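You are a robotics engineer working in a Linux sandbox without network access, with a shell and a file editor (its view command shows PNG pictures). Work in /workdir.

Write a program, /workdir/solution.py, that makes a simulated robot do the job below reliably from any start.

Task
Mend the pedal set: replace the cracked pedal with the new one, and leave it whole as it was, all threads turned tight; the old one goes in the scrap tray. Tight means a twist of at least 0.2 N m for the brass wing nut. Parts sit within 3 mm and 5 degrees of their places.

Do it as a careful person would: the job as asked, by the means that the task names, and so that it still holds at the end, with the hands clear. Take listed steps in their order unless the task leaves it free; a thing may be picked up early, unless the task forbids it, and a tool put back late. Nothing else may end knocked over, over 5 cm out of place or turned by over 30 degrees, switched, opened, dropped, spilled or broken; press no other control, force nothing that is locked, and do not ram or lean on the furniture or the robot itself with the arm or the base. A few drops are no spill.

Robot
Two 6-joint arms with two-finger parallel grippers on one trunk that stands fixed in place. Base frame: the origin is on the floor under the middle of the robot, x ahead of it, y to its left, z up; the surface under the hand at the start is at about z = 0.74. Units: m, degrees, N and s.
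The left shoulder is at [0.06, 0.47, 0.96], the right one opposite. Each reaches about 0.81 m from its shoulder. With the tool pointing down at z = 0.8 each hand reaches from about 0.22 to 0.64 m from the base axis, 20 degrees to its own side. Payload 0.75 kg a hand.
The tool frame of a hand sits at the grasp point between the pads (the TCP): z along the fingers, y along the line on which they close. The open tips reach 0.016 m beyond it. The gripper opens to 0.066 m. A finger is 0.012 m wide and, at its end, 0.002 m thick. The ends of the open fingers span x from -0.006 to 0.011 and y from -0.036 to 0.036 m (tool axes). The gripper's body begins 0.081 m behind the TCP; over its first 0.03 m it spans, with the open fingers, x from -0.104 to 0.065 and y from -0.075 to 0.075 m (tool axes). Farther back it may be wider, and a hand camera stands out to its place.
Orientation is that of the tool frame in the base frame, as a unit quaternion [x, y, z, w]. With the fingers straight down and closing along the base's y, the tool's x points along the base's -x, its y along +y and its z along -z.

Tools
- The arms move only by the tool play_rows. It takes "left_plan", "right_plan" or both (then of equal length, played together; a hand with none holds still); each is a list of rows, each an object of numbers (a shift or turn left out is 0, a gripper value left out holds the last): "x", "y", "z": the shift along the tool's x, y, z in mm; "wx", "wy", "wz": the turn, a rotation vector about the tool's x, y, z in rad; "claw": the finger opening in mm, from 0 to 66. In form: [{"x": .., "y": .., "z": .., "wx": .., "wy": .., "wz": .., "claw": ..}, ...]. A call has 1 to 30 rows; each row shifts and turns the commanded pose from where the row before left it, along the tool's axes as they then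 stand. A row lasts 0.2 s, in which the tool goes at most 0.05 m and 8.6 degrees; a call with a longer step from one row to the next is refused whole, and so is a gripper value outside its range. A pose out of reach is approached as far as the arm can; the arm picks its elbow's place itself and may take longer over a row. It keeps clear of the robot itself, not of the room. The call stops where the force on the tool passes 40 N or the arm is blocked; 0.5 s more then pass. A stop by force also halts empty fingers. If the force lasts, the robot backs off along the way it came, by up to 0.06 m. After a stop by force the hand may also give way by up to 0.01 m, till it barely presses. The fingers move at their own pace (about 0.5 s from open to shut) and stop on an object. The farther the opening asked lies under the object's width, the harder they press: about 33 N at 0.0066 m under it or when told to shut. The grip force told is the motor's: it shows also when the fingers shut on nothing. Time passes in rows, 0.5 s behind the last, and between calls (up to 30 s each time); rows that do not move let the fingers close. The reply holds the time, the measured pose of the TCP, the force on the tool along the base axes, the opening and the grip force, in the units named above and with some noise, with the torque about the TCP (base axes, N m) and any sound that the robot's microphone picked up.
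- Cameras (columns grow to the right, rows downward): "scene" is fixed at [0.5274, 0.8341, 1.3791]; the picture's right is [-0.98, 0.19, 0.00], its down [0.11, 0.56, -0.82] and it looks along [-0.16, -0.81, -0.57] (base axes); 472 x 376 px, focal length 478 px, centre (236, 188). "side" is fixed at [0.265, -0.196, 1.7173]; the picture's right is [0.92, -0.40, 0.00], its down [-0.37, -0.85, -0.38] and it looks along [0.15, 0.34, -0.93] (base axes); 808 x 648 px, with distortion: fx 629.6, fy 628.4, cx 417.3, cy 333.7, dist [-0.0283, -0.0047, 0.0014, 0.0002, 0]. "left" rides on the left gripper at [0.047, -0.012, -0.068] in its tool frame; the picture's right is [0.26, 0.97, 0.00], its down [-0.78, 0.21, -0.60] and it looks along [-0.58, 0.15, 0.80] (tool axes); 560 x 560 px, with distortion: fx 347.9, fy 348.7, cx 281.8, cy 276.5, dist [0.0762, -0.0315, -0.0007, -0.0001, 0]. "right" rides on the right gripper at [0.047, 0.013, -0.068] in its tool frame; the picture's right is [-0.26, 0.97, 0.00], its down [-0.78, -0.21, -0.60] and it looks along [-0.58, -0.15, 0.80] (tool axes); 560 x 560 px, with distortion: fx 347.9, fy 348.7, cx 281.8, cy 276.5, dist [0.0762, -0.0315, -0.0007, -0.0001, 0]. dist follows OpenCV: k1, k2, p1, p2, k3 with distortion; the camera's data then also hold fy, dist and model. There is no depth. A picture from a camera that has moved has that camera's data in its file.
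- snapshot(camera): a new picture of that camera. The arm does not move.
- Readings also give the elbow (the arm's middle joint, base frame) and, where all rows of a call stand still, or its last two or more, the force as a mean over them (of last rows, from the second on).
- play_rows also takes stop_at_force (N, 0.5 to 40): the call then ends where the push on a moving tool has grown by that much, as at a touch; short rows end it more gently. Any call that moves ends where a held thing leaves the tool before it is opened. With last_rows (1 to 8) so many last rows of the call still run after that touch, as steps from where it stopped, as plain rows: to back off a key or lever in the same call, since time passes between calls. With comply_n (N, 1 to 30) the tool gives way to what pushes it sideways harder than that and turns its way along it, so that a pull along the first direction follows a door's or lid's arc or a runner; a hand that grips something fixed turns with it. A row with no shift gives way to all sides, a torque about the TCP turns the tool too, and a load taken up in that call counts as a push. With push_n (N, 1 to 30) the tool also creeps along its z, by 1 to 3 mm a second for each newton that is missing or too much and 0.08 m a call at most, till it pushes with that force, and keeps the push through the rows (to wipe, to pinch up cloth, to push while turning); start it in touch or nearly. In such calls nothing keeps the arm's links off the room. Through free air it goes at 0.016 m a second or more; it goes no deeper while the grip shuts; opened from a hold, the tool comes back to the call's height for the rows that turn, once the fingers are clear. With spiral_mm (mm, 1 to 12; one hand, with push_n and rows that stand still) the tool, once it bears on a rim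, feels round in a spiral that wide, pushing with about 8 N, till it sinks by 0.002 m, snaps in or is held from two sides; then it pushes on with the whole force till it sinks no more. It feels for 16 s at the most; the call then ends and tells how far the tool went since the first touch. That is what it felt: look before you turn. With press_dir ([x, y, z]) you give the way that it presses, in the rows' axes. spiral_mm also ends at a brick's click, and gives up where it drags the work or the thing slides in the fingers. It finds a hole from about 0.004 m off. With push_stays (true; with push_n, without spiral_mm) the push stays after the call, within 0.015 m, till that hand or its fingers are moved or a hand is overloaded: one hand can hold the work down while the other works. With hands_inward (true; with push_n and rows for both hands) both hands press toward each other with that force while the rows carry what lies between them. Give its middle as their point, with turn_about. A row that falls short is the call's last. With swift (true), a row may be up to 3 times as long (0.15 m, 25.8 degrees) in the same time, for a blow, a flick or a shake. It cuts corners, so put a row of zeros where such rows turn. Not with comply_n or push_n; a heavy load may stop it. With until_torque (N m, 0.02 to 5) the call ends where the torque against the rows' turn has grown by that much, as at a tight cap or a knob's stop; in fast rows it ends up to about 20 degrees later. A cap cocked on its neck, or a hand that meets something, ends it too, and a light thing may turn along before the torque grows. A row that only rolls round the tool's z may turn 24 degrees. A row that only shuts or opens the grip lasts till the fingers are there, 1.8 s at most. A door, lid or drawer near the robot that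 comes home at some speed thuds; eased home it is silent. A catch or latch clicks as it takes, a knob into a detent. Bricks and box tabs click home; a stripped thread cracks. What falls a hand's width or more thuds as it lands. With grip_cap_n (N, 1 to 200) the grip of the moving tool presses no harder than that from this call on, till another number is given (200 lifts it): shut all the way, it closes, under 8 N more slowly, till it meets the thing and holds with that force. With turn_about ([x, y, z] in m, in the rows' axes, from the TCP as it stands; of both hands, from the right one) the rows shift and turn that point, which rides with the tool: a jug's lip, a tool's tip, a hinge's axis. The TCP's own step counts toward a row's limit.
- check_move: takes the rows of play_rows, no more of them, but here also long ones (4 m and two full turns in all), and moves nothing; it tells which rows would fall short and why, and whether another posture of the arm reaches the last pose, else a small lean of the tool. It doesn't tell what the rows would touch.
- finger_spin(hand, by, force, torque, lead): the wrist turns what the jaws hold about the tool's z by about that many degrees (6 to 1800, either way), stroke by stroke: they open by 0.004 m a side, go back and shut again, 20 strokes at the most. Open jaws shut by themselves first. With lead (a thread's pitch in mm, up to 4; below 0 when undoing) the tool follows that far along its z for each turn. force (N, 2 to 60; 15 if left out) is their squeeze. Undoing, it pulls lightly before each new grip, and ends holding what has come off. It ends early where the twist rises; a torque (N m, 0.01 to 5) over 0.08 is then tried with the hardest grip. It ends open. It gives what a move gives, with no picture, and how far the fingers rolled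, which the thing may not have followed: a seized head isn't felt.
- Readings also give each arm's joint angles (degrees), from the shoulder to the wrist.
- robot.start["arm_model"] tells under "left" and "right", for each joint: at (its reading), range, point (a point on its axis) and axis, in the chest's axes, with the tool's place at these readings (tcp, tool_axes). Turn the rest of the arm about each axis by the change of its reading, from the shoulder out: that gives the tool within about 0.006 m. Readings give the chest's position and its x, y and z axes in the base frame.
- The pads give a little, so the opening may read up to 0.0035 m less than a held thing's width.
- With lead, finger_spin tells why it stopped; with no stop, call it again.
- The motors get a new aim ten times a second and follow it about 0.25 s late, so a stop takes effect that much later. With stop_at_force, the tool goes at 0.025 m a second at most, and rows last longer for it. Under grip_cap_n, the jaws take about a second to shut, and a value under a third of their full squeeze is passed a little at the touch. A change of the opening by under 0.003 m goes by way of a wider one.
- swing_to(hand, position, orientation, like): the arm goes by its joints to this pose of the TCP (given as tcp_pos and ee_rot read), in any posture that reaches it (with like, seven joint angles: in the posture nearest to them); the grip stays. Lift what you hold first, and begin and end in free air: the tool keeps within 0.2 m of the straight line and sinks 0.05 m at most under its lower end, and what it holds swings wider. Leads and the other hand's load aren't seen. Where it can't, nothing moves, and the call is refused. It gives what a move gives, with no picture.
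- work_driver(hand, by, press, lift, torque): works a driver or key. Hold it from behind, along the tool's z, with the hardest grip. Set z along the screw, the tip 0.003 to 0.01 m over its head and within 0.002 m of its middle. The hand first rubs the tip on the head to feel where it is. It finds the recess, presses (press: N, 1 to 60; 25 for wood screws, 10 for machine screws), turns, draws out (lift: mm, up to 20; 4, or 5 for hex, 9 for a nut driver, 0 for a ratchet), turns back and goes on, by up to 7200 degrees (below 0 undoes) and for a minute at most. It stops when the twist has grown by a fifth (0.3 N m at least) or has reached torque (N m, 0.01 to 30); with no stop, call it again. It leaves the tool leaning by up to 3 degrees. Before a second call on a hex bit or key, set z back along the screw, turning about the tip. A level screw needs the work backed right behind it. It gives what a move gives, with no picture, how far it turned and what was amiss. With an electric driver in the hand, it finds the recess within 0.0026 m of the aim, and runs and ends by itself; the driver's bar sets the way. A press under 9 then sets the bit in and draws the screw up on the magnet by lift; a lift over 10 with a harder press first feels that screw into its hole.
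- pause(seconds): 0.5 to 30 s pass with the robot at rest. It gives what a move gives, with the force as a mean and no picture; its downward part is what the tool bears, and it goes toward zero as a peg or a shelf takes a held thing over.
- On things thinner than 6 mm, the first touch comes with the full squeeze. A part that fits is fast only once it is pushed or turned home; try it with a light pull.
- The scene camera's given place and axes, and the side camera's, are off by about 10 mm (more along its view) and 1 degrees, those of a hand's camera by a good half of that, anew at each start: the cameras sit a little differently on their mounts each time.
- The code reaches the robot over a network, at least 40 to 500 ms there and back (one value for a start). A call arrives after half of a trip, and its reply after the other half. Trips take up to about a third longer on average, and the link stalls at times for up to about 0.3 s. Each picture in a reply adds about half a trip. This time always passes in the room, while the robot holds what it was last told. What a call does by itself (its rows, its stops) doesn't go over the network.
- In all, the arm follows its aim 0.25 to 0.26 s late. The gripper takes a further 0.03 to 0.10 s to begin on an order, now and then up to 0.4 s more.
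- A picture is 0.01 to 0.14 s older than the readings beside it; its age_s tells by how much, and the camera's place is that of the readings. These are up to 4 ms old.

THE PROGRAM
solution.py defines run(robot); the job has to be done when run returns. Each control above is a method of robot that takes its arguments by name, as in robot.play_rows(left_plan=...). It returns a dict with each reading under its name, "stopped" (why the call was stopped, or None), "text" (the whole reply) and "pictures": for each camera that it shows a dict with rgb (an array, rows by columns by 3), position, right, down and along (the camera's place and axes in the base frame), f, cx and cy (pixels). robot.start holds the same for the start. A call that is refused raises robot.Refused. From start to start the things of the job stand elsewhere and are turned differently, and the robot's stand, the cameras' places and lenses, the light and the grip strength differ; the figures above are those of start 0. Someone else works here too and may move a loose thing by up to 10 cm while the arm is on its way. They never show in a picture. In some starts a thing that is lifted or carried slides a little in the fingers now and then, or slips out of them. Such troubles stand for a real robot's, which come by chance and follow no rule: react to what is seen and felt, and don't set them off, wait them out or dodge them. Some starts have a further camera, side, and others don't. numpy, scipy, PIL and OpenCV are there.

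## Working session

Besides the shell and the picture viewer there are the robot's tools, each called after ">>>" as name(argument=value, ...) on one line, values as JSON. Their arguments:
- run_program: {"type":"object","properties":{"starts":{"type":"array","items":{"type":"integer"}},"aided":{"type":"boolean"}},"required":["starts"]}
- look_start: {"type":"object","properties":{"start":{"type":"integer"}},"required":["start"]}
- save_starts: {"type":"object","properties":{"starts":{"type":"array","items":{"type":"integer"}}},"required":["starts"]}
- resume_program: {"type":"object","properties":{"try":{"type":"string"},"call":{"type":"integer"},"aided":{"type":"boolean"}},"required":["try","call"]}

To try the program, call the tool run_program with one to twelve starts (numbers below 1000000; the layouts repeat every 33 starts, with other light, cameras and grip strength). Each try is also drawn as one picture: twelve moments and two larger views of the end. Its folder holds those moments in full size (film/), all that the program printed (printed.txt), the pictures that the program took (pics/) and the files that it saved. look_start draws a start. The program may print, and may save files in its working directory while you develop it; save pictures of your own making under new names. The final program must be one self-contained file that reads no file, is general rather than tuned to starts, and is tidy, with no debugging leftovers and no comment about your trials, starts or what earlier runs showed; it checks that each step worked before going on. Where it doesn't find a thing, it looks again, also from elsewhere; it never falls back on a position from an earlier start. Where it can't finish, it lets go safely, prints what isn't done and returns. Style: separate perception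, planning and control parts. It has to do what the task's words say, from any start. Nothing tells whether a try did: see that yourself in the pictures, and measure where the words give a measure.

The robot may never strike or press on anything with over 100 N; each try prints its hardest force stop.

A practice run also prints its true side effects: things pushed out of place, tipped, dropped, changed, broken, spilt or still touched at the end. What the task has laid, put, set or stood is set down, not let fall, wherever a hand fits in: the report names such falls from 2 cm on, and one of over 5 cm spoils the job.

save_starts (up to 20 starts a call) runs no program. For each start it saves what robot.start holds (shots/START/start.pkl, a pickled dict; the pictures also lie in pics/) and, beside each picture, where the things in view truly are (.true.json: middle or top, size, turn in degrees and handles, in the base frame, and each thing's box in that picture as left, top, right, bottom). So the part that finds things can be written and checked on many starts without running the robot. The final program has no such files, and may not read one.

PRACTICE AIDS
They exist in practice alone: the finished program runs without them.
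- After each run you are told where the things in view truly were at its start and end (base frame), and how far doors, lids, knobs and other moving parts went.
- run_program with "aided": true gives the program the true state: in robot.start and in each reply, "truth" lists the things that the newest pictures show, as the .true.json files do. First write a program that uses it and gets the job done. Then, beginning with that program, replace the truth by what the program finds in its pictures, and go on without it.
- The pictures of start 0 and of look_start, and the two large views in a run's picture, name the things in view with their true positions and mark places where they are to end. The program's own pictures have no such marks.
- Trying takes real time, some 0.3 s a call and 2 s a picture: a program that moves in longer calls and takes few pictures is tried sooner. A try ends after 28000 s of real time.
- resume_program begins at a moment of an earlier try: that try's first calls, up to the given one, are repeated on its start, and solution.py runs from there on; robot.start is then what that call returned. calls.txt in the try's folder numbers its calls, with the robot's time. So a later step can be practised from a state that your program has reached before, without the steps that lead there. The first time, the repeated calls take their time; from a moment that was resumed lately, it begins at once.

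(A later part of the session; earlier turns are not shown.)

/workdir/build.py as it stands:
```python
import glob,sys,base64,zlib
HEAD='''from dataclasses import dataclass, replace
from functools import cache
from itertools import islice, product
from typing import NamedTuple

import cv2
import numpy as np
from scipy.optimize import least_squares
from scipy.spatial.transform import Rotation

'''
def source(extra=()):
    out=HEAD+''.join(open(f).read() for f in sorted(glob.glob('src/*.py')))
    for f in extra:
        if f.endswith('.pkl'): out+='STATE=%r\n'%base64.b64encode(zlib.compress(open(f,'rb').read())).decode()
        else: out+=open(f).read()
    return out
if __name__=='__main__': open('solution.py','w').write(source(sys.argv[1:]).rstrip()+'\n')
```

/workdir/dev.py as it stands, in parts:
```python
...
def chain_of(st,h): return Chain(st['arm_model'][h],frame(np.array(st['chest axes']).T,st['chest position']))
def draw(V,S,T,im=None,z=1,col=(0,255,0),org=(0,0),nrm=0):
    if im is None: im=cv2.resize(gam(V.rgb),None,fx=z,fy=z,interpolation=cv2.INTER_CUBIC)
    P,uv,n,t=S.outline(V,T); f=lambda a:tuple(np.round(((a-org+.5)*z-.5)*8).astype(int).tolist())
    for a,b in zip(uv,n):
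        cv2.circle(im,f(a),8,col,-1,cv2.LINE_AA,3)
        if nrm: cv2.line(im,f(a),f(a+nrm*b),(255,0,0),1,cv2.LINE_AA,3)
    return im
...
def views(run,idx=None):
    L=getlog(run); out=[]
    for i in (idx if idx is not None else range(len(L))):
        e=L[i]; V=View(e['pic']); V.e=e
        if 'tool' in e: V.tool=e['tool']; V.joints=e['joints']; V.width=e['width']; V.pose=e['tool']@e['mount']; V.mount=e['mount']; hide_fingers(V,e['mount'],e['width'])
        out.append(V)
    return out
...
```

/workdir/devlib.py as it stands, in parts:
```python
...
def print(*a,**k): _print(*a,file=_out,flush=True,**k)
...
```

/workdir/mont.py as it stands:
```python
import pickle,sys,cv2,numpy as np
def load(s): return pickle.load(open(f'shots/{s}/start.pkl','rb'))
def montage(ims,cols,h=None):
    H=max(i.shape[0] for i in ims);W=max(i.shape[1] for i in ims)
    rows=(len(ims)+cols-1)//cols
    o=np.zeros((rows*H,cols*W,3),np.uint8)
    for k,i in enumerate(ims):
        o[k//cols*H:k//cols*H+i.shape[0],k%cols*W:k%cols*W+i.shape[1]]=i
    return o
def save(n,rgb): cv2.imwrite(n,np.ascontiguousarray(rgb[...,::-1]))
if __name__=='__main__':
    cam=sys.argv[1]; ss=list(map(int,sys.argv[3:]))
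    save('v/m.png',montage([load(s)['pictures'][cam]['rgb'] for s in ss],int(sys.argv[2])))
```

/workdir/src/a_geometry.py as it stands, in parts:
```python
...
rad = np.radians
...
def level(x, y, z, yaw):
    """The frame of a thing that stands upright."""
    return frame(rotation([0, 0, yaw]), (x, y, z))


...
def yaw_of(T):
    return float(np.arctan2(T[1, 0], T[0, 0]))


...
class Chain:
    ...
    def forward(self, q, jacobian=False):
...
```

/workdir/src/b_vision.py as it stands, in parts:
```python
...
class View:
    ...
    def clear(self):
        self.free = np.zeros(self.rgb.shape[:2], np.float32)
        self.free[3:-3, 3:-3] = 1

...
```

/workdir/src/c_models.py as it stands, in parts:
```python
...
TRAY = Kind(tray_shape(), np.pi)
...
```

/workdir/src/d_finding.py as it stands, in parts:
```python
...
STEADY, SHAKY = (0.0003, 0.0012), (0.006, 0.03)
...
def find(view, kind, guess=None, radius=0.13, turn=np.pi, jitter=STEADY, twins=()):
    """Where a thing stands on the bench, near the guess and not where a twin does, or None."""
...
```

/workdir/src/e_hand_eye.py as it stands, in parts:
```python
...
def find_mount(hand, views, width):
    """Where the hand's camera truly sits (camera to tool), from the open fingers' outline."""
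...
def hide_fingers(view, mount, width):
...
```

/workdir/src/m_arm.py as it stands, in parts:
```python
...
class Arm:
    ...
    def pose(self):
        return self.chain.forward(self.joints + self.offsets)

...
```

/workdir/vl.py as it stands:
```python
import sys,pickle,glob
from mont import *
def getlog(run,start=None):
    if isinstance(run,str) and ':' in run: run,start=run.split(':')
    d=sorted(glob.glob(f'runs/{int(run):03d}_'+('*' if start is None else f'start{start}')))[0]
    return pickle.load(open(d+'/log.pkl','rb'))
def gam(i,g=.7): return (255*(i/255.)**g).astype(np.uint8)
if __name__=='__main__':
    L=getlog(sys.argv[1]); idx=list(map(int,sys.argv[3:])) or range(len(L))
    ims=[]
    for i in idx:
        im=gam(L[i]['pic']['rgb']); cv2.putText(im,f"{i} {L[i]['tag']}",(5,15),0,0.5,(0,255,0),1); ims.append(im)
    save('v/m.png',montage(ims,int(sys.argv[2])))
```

View /workdir/v/m.png

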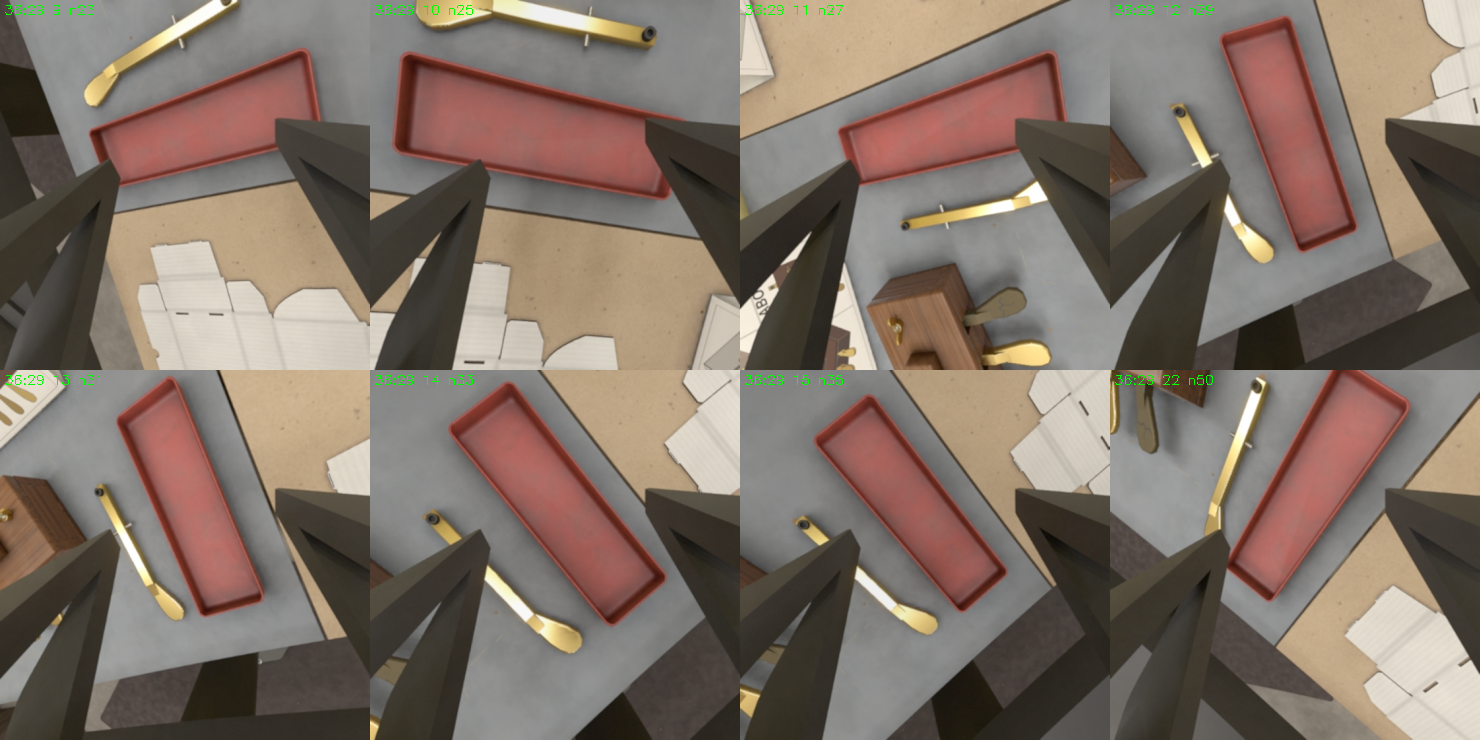

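```bash
cd /workdir; cat dev.py; cat src/b_vision.py
```

```text
import build,pickle,glob,json
DEBUG=0
exec(compile(build.source(),'src','exec'))
from mont import load,montage,save
from vl import getlog,gam
np.set_printoptions(precision=3,suppress=True,linewidth=200)
def chain_of(st,h): return Chain(st['arm_model'][h],frame(np.array(st['chest axes']).T,st['chest position']))
def draw(V,S,T,im=None,z=1,col=(0,255,0),org=(0,0),nrm=0):
    if im is None: im=cv2.resize(gam(V.rgb),None,fx=z,fy=z,interpolation=cv2.INTER_CUBIC)
    P,uv,n,t=S.outline(V,T); f=lambda a:tuple(np.round(((a-org+.5)*z-.5)*8).astype(int).tolist())
    for a,b in zip(uv,n):
        cv2.circle(im,f(a),8,col,-1,cv2.LINE_AA,3)
        if nrm: cv2.line(im,f(a),f(a+nrm*b),(255,0,0),1,cv2.LINE_AA,3)
    return im
def truthT(truth,name='housing cover'):
    t=[t for t in truth if t['name']==name][0]; return level(*t['centre'][:2],.74,rad(t['yaw']))
def views(run,idx=None):
    L=getlog(run); out=[]
    for i in (idx if idx is not None else range(len(L))):
        e=L[i]; V=View(e['pic']); V.e=e
        if 'tool' in e: V.tool=e['tool']; V.joints=e['joints']; V.width=e['width']; V.pose=e['tool']@e['mount']; V.mount=e['mount']; hide_fingers(V,e['mount'],e['width'])
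        out.append(V)
    return out
def ortho(V,T,xr,yr,z,res=.00025,grid=.01,mask=False):
    xs=np.arange(xr[0],xr[1],res)+res/2; ys=np.arange(yr[1],yr[0],-res)-res/2
    X,Y=np.meshgrid(xs,ys); uv=V.project(apply(T,np.stack([X,Y,np.full_like(X,z)],-1))).astype(np.float32)
    im=cv2.remap(gam(V.rgb),uv,None,cv2.INTER_CUBIC)
    if grid:
        for x in np.arange(np.ceil(xr[0]/grid),xr[1]/grid):
            for y in np.arange(np.ceil(yr[0]/grid),yr[1]/grid):
                p=(int((x*grid-xr[0])/res),int((yr[1]-y*grid)/res)); cv2.circle(im,p,2 if x%5==0 and y%5==0 else 1,(255,0,0) if x==0 or y==0 else (0,255,0),-1)
    return im
def state(path):
    import io,builtins
    class U(pickle.Unpickler):
        def persistent_load(s,i): return None
    builtins._G=globals(); return U(open(path,'rb')).load()[2]
def fit_shape(make,p0,obs,prior=.002,reaches=(8,5,3,2,2),pp=(.006,.006,1e-5,1e-5,1e-5,.03),jit=(.0004,.0015),fixed=()):
    """obs: list of (views, T). returns params, poses"""
    names=list(p0); p=np.array([p0[n] for n in names],float); Ts=[T for _,T in obs]; n=len(p); VV=[(g,v) for g,(vs,_) in enumerate(obs) for v in vs]
    x=np.r_[p,np.zeros(6*len(obs)+6*len(VV))]; x0=x.copy(); W=1/np.r_[[1e-6 if k in fixed else prior for k in names],np.tile(pp,len(obs)),np.tile(np.repeat(jit,3),len(VV))]**2
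    for reach in reaches:
      for sc in (reach/2,reach/4):
        S=make(**dict(zip(names,x[:n]))); D=[]
        for e in np.eye(n):
            t=make(**dict(zip(names,x[:n]+1e-8*e))).table; D.append((t[:,:3]-S.table[:,:3])/1e-8 if len(t)==len(S.table) else 0*S.table[:,:3])
        S.table=np.c_[S.table,np.hstack(D)]; Hm=np.diag(W); g=W*(x0-x); sh=[]; TT=[]
        for k,(gi,v) in enumerate(VV):
            a=n+6*gi; b=n+6*len(obs)+6*k; T=twist(x[b:b+6])@inv(v.pose)@Ts[gi]@twist(x[a:a+6]); TT.append(T)
            P,uv,nr,rows=S.outline(v,T); off,st=v.edges(uv,nr,reach,rows[:,12:15]);
            s=st/(1+(off/sc)**2); pk=np.arange(len(P)),s.argmax(1); gap=off[pk]; w=s[pk]/max(sc,.6)**2; sh.append(((abs(gap)<1.2)&(st[pk]>0)).mean())
            C=apply(T,P); sl=nr*v.focal/C[:,2:]; sl=np.c_[sl,-(sl*C[:,:2]).sum(1)/C[:,2]]; so=sl@T[:3,:3]
            J=np.c_[(rows[:,18:].reshape(len(P),n,3)*so[:,None]).sum(2),so,np.cross(P,so),sl,np.cross(C,sl)]; c=np.r_[np.arange(n),a+np.arange(6),b+np.arange(6)]
            Hm[np.ix_(c,c)]+=J.T@(J*w[:,None]); g[c]+=J.T@(w*gap)
        x=x+np.linalg.solve(Hm,g)
    sd=np.sqrt(np.diag(np.linalg.inv(Hm)))
    print(' '.join('%s=%.2f(%.2f)'%(k,a*1e3,b*1e3) for k,a,b in zip(names,x,sd))); print('shares',np.array(sh))
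    return dict(zip(names,x[:n])),[Ts[g]@twist(x[n+6*g:n+6*g+6]) for g in range(len(obs))],[(v,T) for (_,v),T in zip(VV,TT)]
def sheet(S,VT,cols=3,size=520,name='v/m.png'):
    ims=[]
    for v,T in VT:
        uv=S.outline(v,T)[1]; c=(uv.min(0)+uv.max(0))/2; r=max((uv.max(0)-uv.min(0)).max()/2+10,30); z=size/(2*r); o=c-r
        im=cv2.warpAffine(gam(v.rgb),np.array([[z,0,(.5-o[0])*z-.5],[0,z,(.5-o[1])*z-.5]]),(size,size),flags=cv2.INTER_CUBIC); ims.append(draw(v,S,T,im,z,org=o))
    save(name,montage(ims,cols))
# ======================================================================================
# Perception: pictures, outline models and fitting one to the other
# ======================================================================================

BRIGHTER = unit([1, 1, 1])
BLUER = unit([-1, 0, 1])
LESS_GOLDEN = unit([-1, -0.2, 0.55])
REDDER = unit([2, -1, -1])
ANY = np.zeros(3)


def sample(image, uv):
    """The image at real-valued pixel places of any array shape."""
    uv = np.asarray(uv, np.float32)
    flat = uv.reshape(-1, 2)
    count = len(flat)
    grid = np.concatenate([flat, np.zeros((1024 - count % 1024, 2), np.float32)])
    values = cv2.remap(image, grid.reshape(-1, 1024, 2), None, cv2.INTER_LINEAR,
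                       borderMode=cv2.BORDER_REPLICATE)
    return values.reshape((-1,) + image.shape[2:])[:count].reshape(uv.shape[:-1] + image.shape[2:])


class View:
    """One picture with its lens and its camera's pose (camera to base)."""

    def __init__(self, picture):
        self.rgb = picture["rgb"]
        self.focal = np.array([picture["f"], picture.get("fy", picture["f"])])
        self.centre = np.array([picture["cx"], picture["cy"]])
        self.dist = np.array(picture.get("dist", np.zeros(5)), float)
        axes = np.stack([picture["right"], picture["down"], picture["along"]], 1)
        self.pose = frame(Rotation.from_matrix(axes).as_matrix(), picture["position"])
        self.image = cv2.GaussianBlur(self.rgb.astype(np.float32), (0, 0), 0.7)
        self.front = 0.0                # the x of the bench's front edge, once that is known
        self.clear()

    def clear(self):
        self.free = np.zeros(self.rgb.shape[:2], np.float32)
        self.free[3:-3, 3:-3] = 1

    def pixels(self, points):
        """Pixel places of points in camera axes."""
        z = np.maximum(points[..., 2], 1e-3)
        x, y = points[..., 0] / z, points[..., 1] / z
        k1, k2, p1, p2, k3 = self.dist
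        r2 = np.minimum(x * x + y * y, 2.0)
        gain = 1 + r2 * (k1 + r2 * (k2 + r2 * k3))
        bent = np.stack([x * gain + 2 * p1 * x * y + p2 * (r2 + 2 * x * x),
                         y * gain + p1 * (r2 + 2 * y * y) + 2 * p2 * x * y], -1)
        return bent * self.focal + self.centre

    def project(self, points):
        return self.pixels(apply(inv(self.pose), points))

    def rays(self):
        """For each pixel the way in which it looks, in base axes."""
        flat = (np.moveaxis(np.indices(self.free.shape)[::-1], 0, -1) - self.centre) / self.focal
        r2 = (flat ** 2).sum(2, keepdims=True)
        flat /= 1 + r2 * (self.dist[0] + r2 * self.dist[1])
        return np.dstack([flat, np.ones(self.free.shape)]) @ self.pose[:3, :3].T

    def hide(self, outline, margin=4):
        """Leave the inside of a pixel polygon out of all further measuring."""
        mask = np.zeros(self.free.shape, np.uint8)
        cv2.fillPoly(mask, [np.clip(outline, -5000, 5000).astype(np.int32)], 1)
        self.free *= 1 - cv2.dilate(mask, np.ones((2 * margin + 1,) * 2, np.uint8))

    def edges(self, uv, normal, reach, contrast, count=3):
        """The strongest edges along each normal: their offsets in pixels, and the trust in them."""
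        steps = np.arange(-reach - 2.5, reach + 2.51, 0.5)
        line = uv[:, None] + steps[None, :, None] * normal[:, None]
        side = np.c_[-normal[:, 1], normal[:, 0]][:, None]
        profile = sum(sample(self.image, line + k * side) for k in (-1.2, 0, 1.2)) / 3
        slope = np.linalg.norm(profile[:, 2:] - profile[:, :-2], axis=2)
        before, at, after = slope[:, 1:-3], slope[:, 2:-2], slope[:, 3:-1]
        change = np.log((profile[:, 6:] + 10) / (profile[:, :-6] + 10))
        strength = np.where(contrast.any(1)[:, None], (change * contrast[:, None]).sum(2),
                            np.linalg.norm(change, axis=2) * 0.6)
        strength = strength * ((at > before) & (at >= after))
        offset = steps[3:-3] + 0.25 * (before - after) / np.minimum(before - 2 * at + after, -1e-6)
        best = np.argsort(-strength, 1)[:, :count]
        strength = np.take_along_axis(strength, best, 1)
        rank = np.where(contrast.any(1)[:, None], strength / np.maximum(strength[:, :1], 0.01), 1)
        trust = np.clip(strength / 0.25, 0, 1) * (strength > 0.045) * rank
        return np.take_along_axis(offset, best, 1), trust


class Shape:
    """Points on the edges of a thing, with the two faces that meet at each, and its solids.

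    An edge is used where it is an outline (one face seen), a `crease` also where both are
    seen. `contrast` tells how the colour changes from the inside out, if that is known.
    """

    def __init__(self):
        self.table = np.zeros((0, 18))
        self.solids = []

    @property
    def points(self):
        return self.table[:, :3]

    @property
    def corners(self):
        """The eight corners of each solid."""
        picks = np.array(list(np.ndindex(2, 2, 2)))
        return np.array([solid[picks, [0, 1, 2]] for solid in self.solids])

    def plain(self):
        """The same shape, with nothing assumed about what lies round it."""
        shape = Shape().include(self)
        shape.table[:, 12:15] = ANY
        return shape

    def keep(self, which):
        self.table = self.table[which]

    def add(self, points, tangent, face_a, face_b, bevel=0.0, crease=False, contrast=ANY,
            weight=1.0):
        count = len(points)
        columns = [np.broadcast_to(v, (count, 3))
                   for v in (points, unit(tangent), unit(face_a), unit(face_b), contrast)]
        extra = np.broadcast_to([bevel, crease, weight], (count, 3))
        self.table = np.vstack([self.table, np.hstack(columns + [extra])])

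    def line(self, start, end, face_a, face_b, step=0.005, **kind):
        start, end = np.array(start, float), np.array(end, float)
        count = max(1, int(round(norm(end - start) / step)))
        points = start + ((np.arange(count) + 0.5) / count)[:, None] * (end - start)
        self.add(points, end - start, face_a, face_b, **kind)

    def prism(self, outline, low, high, parts="tb", gloss=0.0, **kind):
        """Top (t), upright (s) and bottom (b) edges over an anticlockwise outline.

        A wall that is seen at less than the angle `gloss` mirrors the bench, and does not show.
        """
        outline = np.array(outline, float)
        along = unit(np.roll(outline, -1, 0) - outline)
        faces = np.c_[along[:, 1], -along[:, 0], np.full(len(outline), -gloss)]
        for i, (a, b) in enumerate(zip(outline, np.roll(outline, -1, 0))):
            if "t" in parts:
                self.line([*a, high], [*b, high], faces[i], UP, **kind)
            if "b" in parts:
                self.line([*a, low], [*b, low], faces[i], -UP, **kind)
            if "s" in parts:
                self.line([*a, low], [*a, high], faces[i - 1], faces[i], **kind)

    def box(self, low, high, parts="tsb", gloss=0.0, **kind):
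        (x0, y0, z0), (x1, y1, z1) = low, high
        self.prism([(x0, y0), (x1, y0), (x1, y1), (x0, y1)], z0, z1, parts, gloss, **kind)
        self.solids.append(np.array([low, high], float))

    def ring(self, centre, radius, count, hole=False, face=UP, **kind):
        angle = np.arange(count) * 2 * np.pi / count
        out = np.c_[np.cos(angle), np.sin(angle), np.zeros(count)]
        self.add(np.array(centre) + radius * out, np.cross(UP, out), face, -out if hole else out,
                 **kind)

    def include(self, other, T=np.eye(4)):
        """Take in another shape, shifted or turned by right angles."""
        table = other.table.copy()
        table[:, :12] = (table[:, :12].reshape(-1, 4, 3) @ T[:3, :3].T).reshape(-1, 12)
        table[:, :3] += T[:3, 3]
        self.table = np.vstack([self.table, table])
        self.solids += [np.sort(apply(T, solid), 0) for solid in other.solids]
        return self

    def hidden(self, points, eye):
        """Which of the points lie behind one of the solids."""
        if not self.solids or not len(points):
            return np.zeros(len(points), bool)
        low, high = np.array(self.solids).transpose(1, 0, 2)[:, :, None]
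        ray = unit(eye - points)
        ray = np.where(abs(ray) < 1e-9, 1e-9, ray)
        a, b = (low + 0.0006 - points) / ray, (high - 0.0006 - points) / ray
        near, far = np.minimum(a, b).max(2), np.maximum(a, b).min(2)
        return ((near < far) & (far > 0.002) & (near < norm(eye - points[0]))).any(0)

    def outline(self, view, to_camera, everywhere=False):
        """The edge points that the view shows: points, pixels, outward normals, table rows."""
        eye = inv(to_camera)[:3, 3]
        t = self.table
        ray = unit(eye - t[:, :3])
        a, b = (ray * t[:, 6:9]).sum(1), (ray * t[:, 9:12]).sum(1)
        rim = a * b < 0
        keep = rim | ((t[:, 16] > 0) & (a > 0))
        t, ray, rim = t[keep], ray[keep], rim[keep]
        corner = t[:, 6:9] + t[:, 9:12]
        out = unit(np.cross(t[:, 3:6], ray))
        lean = np.where(rim, (out * corner).sum(1), (out * t[:, 9:12]).sum(1))
        out *= np.where(lean < 0, -1, 1)[:, None]
        points = t[:, :3] + t[:, 15:16] * (np.where(rim[:, None], out, unit(corner)) - corner)
        in_camera = apply(to_camera, points)
        uv = view.pixels(in_camera)
        along = unit(view.pixels(apply(to_camera, points + 1e-4 * t[:, 3:6])) - uv)
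        normal = np.c_[along[:, 1], -along[:, 0]]
        outward = view.pixels(apply(to_camera, points + 1e-4 * out)) - uv
        normal *= np.where((outward * normal).sum(1) < 0, -1, 1)[:, None]
        seen = ((sample(view.free, uv) > 0.9) | everywhere) & (in_camera[:, 2] > 0.02)
        seen[seen] = ~self.hidden(t[seen, :3], eye)
        return points[seen], uv[seen], normal[seen], t[seen]


class Fit(NamedTuple):
    x: np.ndarray         # the fitted numbers
    share: float          # how much of the outline in sight lies on an edge
    count: int            # how many points do
    spread: np.ndarray    # standard deviation of each number
    shares: list          # the share in each view
    placings: list        # the shape's frame in each view's camera axes


def refine(views, shape, place, start, prior, reaches=(10, 6, 4, 2.5, 2), mean=None,
           jitter=(0.0003, 0.0012)):
    """Fit numbers x so that the shape, placed by place(x, view) in camera axes, lies on edges.

    `prior` is the standard deviation of x about `mean`; each view may also be off by `jitter`.
    """
    size = len(start)
    x = np.r_[start, np.zeros(6 * len(views))]
    centre = np.r_[start if mean is None else mean, np.zeros(6 * len(views))]
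    stiffness = 1 / np.r_[prior, np.tile(np.repeat(jitter, 3), len(views))] ** 2

    def placed(values, k):
        return twist(values[size + 6 * k:size + 6 * k + 6]) @ place(values[:size], views[k])

    for reach in reaches:
        found = []
        for k, view in enumerate(views):
            points, uv, normal, rows = shape.outline(view, placed(x, k))
            offset, strength = view.edges(uv, normal, reach, rows[:, 12:15])
            T = place(x[:size], view)
            chain = np.stack([untwist(place(x[:size] + 1e-6 * e, view) @ inv(T)) / 1e-6
                              for e in np.eye(size)], 1)
            found.append((points, uv, normal, offset, strength, rows[:, 17], chain))
        for scale in (reach / 2, reach / 3, reach / 4, reach / 5):
            H, g, hits = np.diag(stiffness), stiffness * (centre - x), []
            for k, (points, uv, normal, offset, strength, weight, chain) in enumerate(found):
                P = apply(placed(x, k), points)
                gap = offset - ((views[k].pixels(P) - uv) * normal).sum(1)[:, None]
                score = strength / (1 + (gap / scale) ** 2)
                pick = np.arange(len(P)), score.argmax(1)
                gap, w = gap[pick], score[pick] * weight / max(scale, 0.6) ** 2
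                hits.append((abs(gap) < 1.2) & (strength[pick] > 0))
                slope = normal * views[k].focal / P[:, 2:]
                slope = np.c_[slope, -(slope * P[:, :2]).sum(1) / P[:, 2]]
                J6 = np.c_[slope, np.cross(P, slope)]
                J = np.c_[J6 @ chain, J6]
                columns = np.r_[np.arange(size), size + 6 * k + np.arange(6)]
                H[np.ix_(columns, columns)] += J.T @ (J * w[:, None])
                g[columns] += J.T @ (w * gap)
            x = x + np.linalg.solve(H, g)
    every = np.concatenate(hits)
    return Fit(x[:size], float(every.sum() / max(len(every), 1)), int(every.sum()),
               np.sqrt(np.diag(np.linalg.inv(H)))[:size],
               [float(h.sum() / max(len(h), 1)) for h in hits],
               [placed(x, k) for k in range(len(views))])
```

```bash
cd /workdir; cat src/c_models.py; grep -n "^def \|^class " src/d_finding.py src/d_gone.py
```

```text
# ======================================================================================
# Perception: what the things look like
# ======================================================================================

# A finger's outline against the picture, as (x, distance out from the pad, z) in tool axes:
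# across the tip, back along the pad's far side, and back along the near outer side.
FINGER_EDGES = np.array([[[0.0069, 0.0001, 0.0166], [-0.0041, 0.0001, 0.0163]],
                         [[-0.0022, 0.0001, 0.0158], [-0.0254, 0.0065, -0.0482]],
                         [[0.0080, 0.0025, 0.0158], [0.0175, 0.0225, -0.0312]]])
FINGER_TIP, OPEN = 0.016, 0.066
BENCH = 0.74

# The pedal set in its own frame: x to the player's right, y to the back, z up from the bench.
HALF_LENGTH, HALF_WIDTH = 0.125, 0.0675
PEDAL_SEAT, BAR_SEAT, RIM_TOP, COVER_TOP = 0.029, 0.044, 0.056, 0.072
STUD_TOP, HANDLE_TOP = 0.086, 0.0944
STUD_X, PIVOT_Y = 0.092, 0.018
SLOTS = (-0.06, 0.0, 0.06)
SLOT = SLOTS[-1]                    # the new pedal bends to the right, so this is its slot
PITCH, THREAD = 0.001, 0.007        # THREAD: how far over its seat a nut comes free
TRAY_FLOOR = 0.004
VARNISH = rad(8)


def camera_mount(hand):
    """Where a hand's camera is meant to sit (camera to tool)."""
    side = 1 if hand == "right" else -1
    along = unit([-0.5770, -0.1526 * side, 0.8023])
    right = unit([-0.1526 * side, 0.5770, 0])
    return frame(np.stack([right, np.cross(along, right), along], 1),
                 [0.0474, 0.0125 * side, -0.0675])


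def finger_edges(width, side):
    edges = FINGER_EDGES.copy()
    edges[..., 1] = side * (edges[..., 1] + width / 2)
    return edges


def finger_shape(width):
    shape = Shape()
    for side in (-1, 1):
        tip, far, near = finger_edges(width, side)
        inward = np.array([0, -side, 0])
        for edge, out, first, last, count in ((tip, inward, 0.15, 0.85, 6),
                                              (far, inward, 0.04, 1.0, 24),
                                              (near, np.array([1, 0, 0]), 0.04, 1.0, 20)):
            points = edge[0] + np.linspace(first, last, count)[:, None] * (edge[1] - edge[0])
            facing = unit([0.047, 0, -0.068] - points)
            shape.add(points, edge[1] - edge[0], facing, out, crease=True,
                      contrast=BRIGHTER)
    return shape


def circle(radius, count):
    angle = np.arange(count) * 2 * np.pi / count
    return radius * np.c_[np.cos(angle), np.sin(angle)]


def nut_shape():
    radius, height, thickness = 0.0065, 0.0098, 0.0014
    shape = Shape()
    shape.ring([0, 0, height], radius, 20, bevel=0.0005, crease=True)
    shape.ring([0, 0, 0], radius, 20, face=-UP, bevel=0.0005)
    shape.ring([0, 0, height], 0.0034, 12, hole=True, crease=True, contrast=-BRIGHTER)
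    shape.prism(circle(radius, 20), 0, height, "s", step=0.002)
    shape.box([-0.0055, -0.0055, 0], [0.0055, 0.0055, height], "")
    wing = Shape()
    wing.prism([(0.006, 0.003), (0.0118, 0.005), (0.0183, 0.0126), (0.0187, 0.017),
                (0.015, 0.0193), (0.010, 0.018), (0.0055, height)], -thickness, thickness,
               "tsb", step=0.002)
    wing.keep(wing.points[:, 0] > 0.0072)
    wing.box([0.006, 0.007, -thickness], [0.0175, 0.0175, thickness], "")
    for yaw in (0, np.pi):
        shape.include(wing, level(0, 0, 0, yaw) @ frame(rotation([np.pi / 2, 0, 0])))
    return shape


def pad_solids(bend):
    """A pedal's foot pad, bent to the right (1), to the left (-1) or straight (0)."""
    shape = Shape()
    for middle, half, front, back in ((0.003, 0.0095, -0.102, -0.082), (0.008, 0.014, -0.122, -0.102),
                                      (0.0135, 0.0165, -0.14, -0.122), (0.016, 0.013, -0.152, -0.14)):
        shape.box([bend * middle - half, front, 0], [bend * middle + half, back, 0.0064], "")
    return shape


def pedal_shape():
    """The right-hand pedal; x = 0 runs along its shank, y is that of the housing."""
    shape = Shape()
    shape.box([-0.008, -0.082, 0], [0.008, 0.0933, 0.0125], "tb", bevel=0.0005,
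              contrast=LESS_GOLDEN)
    shape.keep(shape.points[:, 1] > -0.081)
    shape.ring([0, 0.0822, 0.0205], 0.0067, 16, bevel=0.0005)
    shape.box([-0.005, 0.077, 0.0125], [0.005, 0.087, 0.0205], "")
    pad = Shape()
    pad.prism([(-0.0073, -0.0823), (-0.0061, -0.121), (-0.0021, -0.1373), (0.0033, -0.1485),
               (0.0097, -0.1532), (0.0215, -0.1532), (0.030, -0.147), (0.0317, -0.1387),
               (0.0275, -0.1222), (0.0074, -0.0823)], 0, 0.0064, bevel=0.001, step=0.004,
              contrast=LESS_GOLDEN)
    pad.keep(pad.points[:, 1] < -0.1)
    pad.include(pad_solids(1))
    pin = Shape()
    pin.prism(circle(0.0025, 12), 0.009, 0.019, "ts", step=0.002)
    pin.box([-0.002, -0.002, 0.008], [0.002, 0.002, 0.0185], "")
    for side in (-1, 1):
        shape.include(pin, frame(rotation([0, side * np.pi / 2, 0]), [0, PIVOT_Y, 0.006]))
    return shape.include(pad)


def bar_shape():
    shape = Shape()
    shape.box([-0.106, -0.012, 0], [0.106, 0.012, 0.012], bevel=0.0003, contrast=-BRIGHTER,
              step=0.004)
    for x in (-STUD_X, STUD_X):
        shape.ring([x, 0, 0.012], 0.0033, 12, hole=True, crease=True, contrast=-BRIGHTER)
    return shape


def cover_shape(contrast=ANY):
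    top, handle = COVER_TOP - RIM_TOP, HANDLE_TOP - RIM_TOP
    shape = Shape()
    shape.box([-HALF_LENGTH, -HALF_WIDTH, 0], [HALF_LENGTH, HALF_WIDTH, top], "tb",
              VARNISH, bevel=0.0025, contrast=contrast, step=0.006)
    shape.box([-0.0462, -0.021, top], [0.0462, 0.021, handle], "")
    for side in (-1, 1):
        shape.ring([side * 0.026, 0, handle], 0.0109, 24, hole=True, crease=True,
                   contrast=-BRIGHTER)
        shape.ring([side * STUD_X, PIVOT_Y, top], 0.0035, 12, hole=True, crease=True,
                   contrast=-BRIGHTER)
    return shape


def tray_shape():
    shape = Shape()
    for z, length, width, face in ((0.0254, 0.1507, 0.0478, UP), (0.004, 0.15, 0.0476, -UP)):
        for side in (-1, 1):
            shape.line([-0.138, side * width, z], [0.138, side * width, z], [0, side, 0], face,
                       step=0.008, contrast=-REDDER, bevel=0.001)
            shape.line([side * length, -0.035, z], [side * length, 0.035, z], [side, 0, 0], face,
                       contrast=-REDDER, bevel=0.001)
    shape.box([-0.15, -0.0475, 0.004], [0.15, 0.0475, 0.0254], "")
    return shape


def housing_shape(cover=True, bar=True, empty_slot=None):
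    """The housing with the parts that are in it."""
    shape = Shape()
    shape.prism([(-HALF_LENGTH, -HALF_WIDTH), (HALF_LENGTH, -HALF_WIDTH),
                 (HALF_LENGTH, HALF_WIDTH), (-HALF_LENGTH, HALF_WIDTH)], 0.0003, RIM_TOP, "sb",
                VARNISH, bevel=0.001, contrast=BLUER, step=0.006)
    for x in set(SLOTS) - {empty_slot}:
        shape.box([x - 0.008, -0.082, PEDAL_SEAT], [x + 0.008, 0.0933, 0.0425], "")
        shape.include(pad_solids(np.sign(x)), shift(x, 0, PEDAL_SEAT))
    for x in (-STUD_X, STUD_X):
        shape.box([x - 0.0025, PIVOT_Y - 0.0025, BAR_SEAT], [x + 0.0025, PIVOT_Y + 0.0025, STUD_TOP],
                  "")
    if cover:
        shape.box([-HALF_LENGTH, -HALF_WIDTH, 0], [HALF_LENGTH, HALF_WIDTH, RIM_TOP], "")
        lid = cover_shape(BLUER)
        lid.keep((lid.points[:, 2] > 0.001) & (abs(abs(lid.points[:, 0]) - STUD_X)
                                               + abs(lid.points[:, 1] - PIVOT_Y) > 0.008))
        return shape.include(lid, shift(z=RIM_TOP))
    return shape.include(open_top_shape()).include(bar_shape() if bar else Shape(),
                                                   shift(0, PIVOT_Y, BAR_SEAT))


def open_top_shape():
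    """The slotted walls and the bearing blocks, as they show with the cover off."""
    def between_slots(end, gap):
        cuts = [-end] + [x + side * gap for x in SLOTS for side in (-1, 1)] + [end]
        return zip(cuts[::2], cuts[1::2])

    shape = Shape()
    for left, right in between_slots(HALF_LENGTH, 0.0097):
        for front, back in ((-HALF_WIDTH, -0.05), (0.0525, HALF_WIDTH)):
            shape.box([left, front, 0], [right, back, RIM_TOP], "t", crease=True, bevel=0.0005)
    for left, right in ((-HALF_LENGTH, -0.11), (0.11, HALF_LENGTH)):
        shape.box([left, -0.05, 0], [right, 0.0525, RIM_TOP], "t", crease=True, bevel=0.0005)
    x, y = abs(shape.points[:, :2]).T
    shape.keep((x < 0.111) | (x > HALF_LENGTH - 0.001) | (y > HALF_WIDTH - 0.001))
    for left, right in between_slots(0.1066, 0.0087):
        shape.box([left, 0.006, 0], [right, 0.03, 0.0435], "t", crease=True, contrast=-BRIGHTER,
                  step=0.004)
    shape.box([-HALF_LENGTH, -HALF_WIDTH, 0], [HALF_LENGTH, HALF_WIDTH, 0.012], "")
    return shape


@dataclass(eq=False)
class Kind:
    """A kind of loose thing, and how the fingers hold it."""
    shape: Shape
    period: float                   # the turn after which it is the same
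    grip: np.ndarray = None         # the tool's pose in its frame
    width: float = 0.0              # the opening while it is held
    opening: float = 0.0            # the opening to come at it with
    alongs: tuple = (0.0,)          # how far from that grip it may be held for sliding it


NUT = Kind(nut_shape(), np.pi, downward([0, 0, 0.0205]), 0.0122, 0.03)
WINGS = replace(NUT, width=0.036, opening=0.054)        # a nut held across the tips of its wings
PEDAL = Kind(pedal_shape(), 2 * np.pi, downward([0, -0.02, 0.018], -np.pi / 2), 0.0156, 0.036,
             (-0.055, 0, 0.06, 0.08, 0.1))
BAR = Kind(bar_shape(), np.pi, downward([0, 0, 0.0185]), 0.0232, 0.044, (0, -0.05, 0.05, -0.09, 0.09))
COVER = Kind(cover_shape(), 2 * np.pi, downward([0, 0, 0.036]), 0.0418, OPEN, (0, -0.025, 0.025))
HOUSING = Kind(housing_shape(), 2 * np.pi, shift(z=RIM_TOP) @ COVER.grip, 0.0418, OPEN)
TRAY = Kind(tray_shape(), np.pi)

# The nut's hub is an octagon, whose flats lie this far from the plane of the wings.
FLATS = rad(22.5)


src/d_finding.py:12:def upright(pose):
src/d_finding.py:16:def lies_flat(pose):
src/d_finding.py:20:def apart(A, B):
src/d_finding.py:26:def plane_grid(low, high, cell, z):
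src/d_finding.py:31:def bench_likeness(view):
src/d_finding.py:49:def seen_from_above(view, image, grid):
src/d_finding.py:54:def front_edge(views):
src/d_finding.py:68:def fill_hulls(mask, hulls, value=1):
src/d_finding.py:76:def silhouette_matches(view, likeness, shape, guess, radius, yaws, count):
src/d_finding.py:110:def track(views, shape, guess, reaches=(12, 8, 5, 3, 2), jitter=STEADY, leeway=0.01):
src/d_finding.py:120:def agreement(view, likeness, shape, placing):
src/d_finding.py:136:class Sighting(NamedTuple):
src/d_finding.py:142:def find(view, kind, guess=None, radius=0.13, turn=np.pi, jitter=STEADY, twins=()):
src/d_finding.py:164:def right_way_round(views, housing):
src/d_finding.py:172:def dull_slots(view, housing):
src/d_finding.py:183:def fit_held(view, kind, start, leeway):
src/d_finding.py:195:def best_fit(found):
src/d_finding.py:199:def find_held(view, kind, expected):
src/d_finding.py:212:def held_elsewhere(view, kind, expected):
src/d_finding.py:223:def find_dragged(view, kind, expected):
src/d_finding.py:231:def find_seated_nut(view, guess):
src/d_finding.py:239:def find_stud(view, foot):
src/d_finding.py:262:def is_below(view, kind, pose):
src/d_finding.py:273:def hide(view, shape, pose):
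src/d_finding.py:278:class BenchMap:
src/d_gone.py:6:def edge_nearness(view, blur):
src/d_gone.py:19:def edge_scores(view, nearness, shape, pose, shifts):
src/d_gone.py:30:def brassiest(views, spots, count):
src/d_gone.py:41:def attitudes(kind, yaw):
src/d_gone.py:52:def track_freely(views, shape, guess, leeway=0.01, reaches=(16, 12, 8, 5, 3, 2)):
src/d_gone.py:59:def find_fallen(views, kind, near, radius):
```

```bash
cd /workdir; sed -n 108,277p src/d_finding.py
```

```text
def track(views, shape, guess, reaches=(12, 8, 5, 3, 2), jitter=STEADY, leeway=0.01):
    """The pose of an upright thing that is within a few millimetres of the guess."""
    def standing(x):
        return guess @ level(x[0], x[1], 0, x[2])

    fit = refine(views, shape, lambda x, view: inv(view.pose) @ standing(x), np.zeros(3),
                 [leeway, leeway, leeway * 20], reaches, jitter=jitter)
    return standing(fit.x), fit


def agreement(view, likeness, shape, placing):
    """How well the shape covers things and has bench round it, and how much of it is in sight."""
    corners = apply(placing, shape.corners)
    corners = corners[corners[..., 2].min(1) > 0.02]
    border = 140
    hulls = np.clip(view.pixels(corners)[..., ::-1], -2000, 2000) + border
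    likeness = np.pad(likeness, border)
    inside = fill_hulls(np.zeros(likeness.shape, np.uint8), hulls)
    width = int(np.clip(0.008 * view.focal[0] / norm(placing[:3, 3]), 4, 20))
    ring = cv2.dilate(inside, np.ones((2 * width + 1,) * 2, np.uint8)) - inside
    inside, ring = likeness[inside > 0], likeness[ring > 0]
    known = np.count_nonzero(inside)
    score = ring.sum() / max(np.count_nonzero(ring), 1) - inside.sum() / max(known, 1)
    return score / 2, known / max(len(inside), 1)


class Sighting(NamedTuple):
    pose: np.ndarray      # the thing's frame in the base frame
    placing: np.ndarray   # the same in camera axes
    whole: float          # how much of it is in sight


def find(view, kind, guess=None, radius=0.13, turn=np.pi, jitter=STEADY, twins=()):
    """Where a thing stands on the bench, near the guess and not where a twin does, or None."""
    if guess is None:
        guess, radius = level(*ZONE.mean(0), BENCH, 0), (ZONE[1] - ZONE[0]) / 2
    likeness = bench_likeness(view)
    turn = min(turn, kind.period / 2)
    yaws = yaw_of(guess) + np.arange(-turn, turn, rad(4))
    poses = silhouette_matches(view, likeness, kind.shape, guess, radius, yaws, 4)
    best, found = 0.0, None
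    for pose in poses:
        yaws = yaw_of(pose) + rad(np.arange(-6, 6.1, 1.5))
        for pose in silhouette_matches(view, likeness, kind.shape, pose, 0.025, yaws, 1):
            pose, fit = track([view], kind.shape, pose, jitter=jitter)
            score, whole = agreement(view, likeness, kind.shape, fit.placings[0])
            merit = score + 0.5 * fit.share + 0.2 * whole
            if DEBUG > 2: print('   cand %.2f whole %.2f share %.2f n %d' % (score, whole, fit.share, fit.count), pose[:2, 3] * 1e3, '%.0f' % np.degrees(yaw_of(pose)))
            sure = score > 0.55 and fit.share > max(0.4, 1.2 - score) and fit.count >= 35
            if sure and merit > best and all(norm((pose - T)[:3, 3]) > 0.015 for T in twins):
                best, found = merit, Sighting(pose, fit.placings[0], whole)
    return found


def right_way_round(views, housing):
    """The housing's pose, or that turned by half, whichever has the pedals where they show."""
    maps = [bench_likeness(view) for view in views]
    return max((housing, housing @ HALF_TURN), key=lambda pose: sum(
        agreement(view, likeness, HOUSING.shape, inv(view.pose) @ pose)[0]
        for view, likeness in zip(views, maps)))


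def dull_slots(view, housing):
    """The slots whose pedals show in the view and have lost their shine, as a cracked one has."""
    eye, shine = apply(inv(housing), view.pose[:3, 3]), {}
    for slot in SLOTS:
        pad = np.array([[1.2 * slot, y, PEDAL_SEAT + 0.0064] for y in (-0.12, -0.135)])
        uv = view.project(apply(housing, pad))
        if sample(view.free, uv).min() > 0.9 and not HOUSING.shape.hidden(pad, eye).any():
            shine[slot] = sample(view.image[..., 0], uv).mean()
    return [slot for slot, value in shine.items() if value < 0.5 * max(shine.values())]


def fit_held(view, kind, start, leeway):
    """The frame in tool axes of a thing between the pads, near `start`, and how well it fits."""
    def held(v):
        return twist(np.r_[v[:5], 0]) @ start @ level(0, 0, 0, v[5])

    prior = [leeway, 0.0002, 0.003, 0.1 if kind is WINGS else 0.004, 15 * leeway,
             0.2 if kind is NUT else 0.005]
    fit = refine([view], kind.shape, lambda v, view: inv(view.mount) @ held(v), np.zeros(6), prior,
                 (10, 6, 4, 2.5, 2), jitter=(0.0002, 0.003))
    return held(fit.x), fit


def best_fit(found):
    return max(found, key=lambda item: item[1].share * min(item[1].count, 40))


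def find_held(view, kind, expected):
    """The frame of a held thing in tool axes: much as expected, unless it has clearly slid."""
    def best(starts, leeway):
        return best_fit(fit_held(view, kind, twist(np.array([x, 0, z, 0, rad(pitch), 0])) @ expected
                                 @ level(0, 0, 0, rad(spin)), leeway)
                        for x, z, pitch in starts for spin in ((0, -22, 22) if kind is NUT else (0,)))

    firm, fit = best([(0, 0, 0)], 0.001 if kind in (NUT, WINGS) else 0.0003)
    slid, other = best([(0, 0, 0), *product((-0.006, 0.006), (0, 0.005), (-6, 0, 6))], 0.003)
    if DEBUG: print('  held firm %.2f %d' % (fit.share, fit.count), untwist(firm @ inv(expected)) * 1e3, 'slid %.2f %d' % (other.share, other.count), untwist(slid @ inv(expected)) * 1e3, 'SLID' * (other.share > fit.share + 0.15))
    return slid if other.share > max(fit.share + 0.15, 0.6) else firm


def held_elsewhere(view, kind, expected):
    """Whether a long thing is clearly held at another place along it than was meant."""
    way = expected[:3, :3] @ kind.grip[:3, 0]
    found = {x: fit_held(view, kind, shift(*(x * way)) @ expected, 0.002)
             for x in 0.006 * np.arange(-16, 17)}
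    near = best_fit(item for x, item in found.items() if abs(x) < 0.007)[1]
    far = best_fit(item for x, item in found.items() if abs(x) > 0.013)[1]
    if DEBUG: print('  along near %.2f %d far %.2f %d' % (near.share, near.count, far.share, far.count))
    return far.share > max(near.share + 0.1, 0.65) and far.count > near.count


def find_dragged(view, kind, expected):
    """The pose of a thing that stands on the bench and may have twisted in the fingers."""
    pose, fit = max((track([view], kind.shape, upright(expected) @ level(0, 0, 0, rad(turn)))
                     for turn in range(-24, 25, 4)), key=lambda found: found[1].count)
    if DEBUG: print('  dragged %.2f %d' % (fit.share, fit.count), untwist(inv(expected) @ pose) * 1e3)
    return raised(pose, expected[2, 3] - BENCH) if fit.share > 0.6 and fit.count > 25 else expected


def find_seated_nut(view, guess):
    """The pose of a nut on its stud, whichever way its wings point, or None."""
    pose, fit = max((track([view], NUT.shape, guess @ level(0, 0, 0, yaw), (12, 7, 4, 2.5, 2))
                     for yaw in rad(np.arange(-80, 81, 20))), key=lambda found: found[1].count)
    if DEBUG: print('  seated nut %.2f %d' % (fit.share, fit.count), untwist(inv(guess) @ pose)[[0, 1, 5]] * 1e3)
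    return pose if fit.share > 0.7 and fit.count >= 35 else None


def find_stud(view, foot):
    """How far a bare stud is from the frame `foot`, or None: it is less red than the cover."""
    def mean(image, mask):
        return cv2.filter2D(image * view.free, -1, mask.astype(np.float32) / mask.sum())

    log, top = np.log(view.image + 10), STUD_TOP - COVER_TOP
    paleness = log[..., 1] - log[..., 0]
    around = apply(foot, np.c_[circle(0.01, 40), np.zeros(40)])
    paleness -= np.median(sample(paleness, view.project(around)))
    points = apply(foot, [(*p, z) for radius, z in ((0.003, 0), (0.003, top - 0.003), (0.002, top))
                          for p in circle(radius, 16)])
    outline = view.project(points) - view.project(points.mean(0))
    inside = fill_hulls(np.zeros((81, 81), np.uint8), [outline[:, ::-1] + 40])
    ring = cv2.dilate(inside, np.ones((9, 9), np.uint8)) - inside
    shifts = plane_grid((-0.008, -0.008), (0.008, 0.008), 0.0002, 0).reshape(-1, 3)
    uv = view.project(points.mean(0) + shifts)
    score = sample(mean(paleness, inside) - mean(paleness, ring), uv)
    best = score.argmax()
    in_sight = sample(mean(1, inside), uv)[best]
    if DEBUG: print('  stud %.2f %.2f' % (score[best], in_sight), shifts[best] * 1e3)
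    return shifts[best] if score[best] > 0.07 and in_sight > 0.9 else None


def is_below(view, kind, pose):
    """Whether the little that shows past a held thing agrees with a red thing at that pose."""
    log = np.log(view.image + 10)
    red = (log[..., 0] - log[..., 1:].max(2) > 0.4) & (view.free > 0)
    corners = apply(inv(view.pose) @ pose, kind.shape.corners)
    corners[..., 2] = np.maximum(corners[..., 2], 0.02)
    inside = fill_hulls(np.zeros(red.shape, np.uint8), view.pixels(corners)[..., ::-1]) * view.free > 0
    if DEBUG: print('  below', (red & inside).sum() / max((red | inside).sum(), 1), inside.sum())
    return (red & inside).sum() >= 0.6 * (red | inside).sum()


def hide(view, shape, pose):
    for corners in apply(inv(view.pose) @ pose, shape.corners):
        view.hide(cv2.convexHull(view.pixels(corners).astype(np.float32))[:, 0], 6)
```

```bash
cd /workdir; cat > t42.py <<'E'
from dev import *
DEBUG=1
run='36:29'; st=pickle.load(open('shots/29/start.pkl','rb')); ch=chain_of(st,'right')
V=views(run,range(9,15))
mount=find_mount('right',V,0.066)[0]
for v in V:
    v.clear(); hide_fingers(v,mount,.066); v.pose=ch.forward(v.joints)@mount
ims=[]
for v in V:
    s=find(v,TRAY,level(.4779,-.2008,.74,0),0.06,rad(16),SHAKY)
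    print(s and (s.pose[:3,3],np.degrees(yaw_of(s.pose)),s.whole, (v.pose@s.placing)[:3,3]))
    ims.append(draw(v,TRAY.shape,s.placing))
save('v/m.png',montage(ims,3))
E
python3 t42.py
```

```text
(array([ 0.475, -0.197,  0.74 ]), np.float64(-0.7856231793743806), np.float64(0.8990565129488785), array([ 0.474, -0.196,  0.745]))
(array([ 0.477, -0.203,  0.74 ]), np.float64(-1.207282325630618), np.float64(0.9131265828833565), array([ 0.476, -0.197,  0.744]))
(array([ 0.477, -0.202,  0.74 ]), np.float64(-1.1012908600724471), np.float64(0.895745515145574), array([ 0.471, -0.201,  0.737]))
(array([ 0.476, -0.197,  0.74 ]), np.float64(-1.1326970632968802), np.float64(1.0), array([ 0.472, -0.199,  0.735]))
(array([ 0.478, -0.186,  0.74 ]), np.float64(-1.4346752560649854), np.float64(1.0), array([ 0.476, -0.198,  0.737]))
(array([ 0.471, -0.206,  0.74 ]), np.float64(-0.9688622982545639), np.float64(1.0), array([ 0.47 , -0.201,  0.737]))
```

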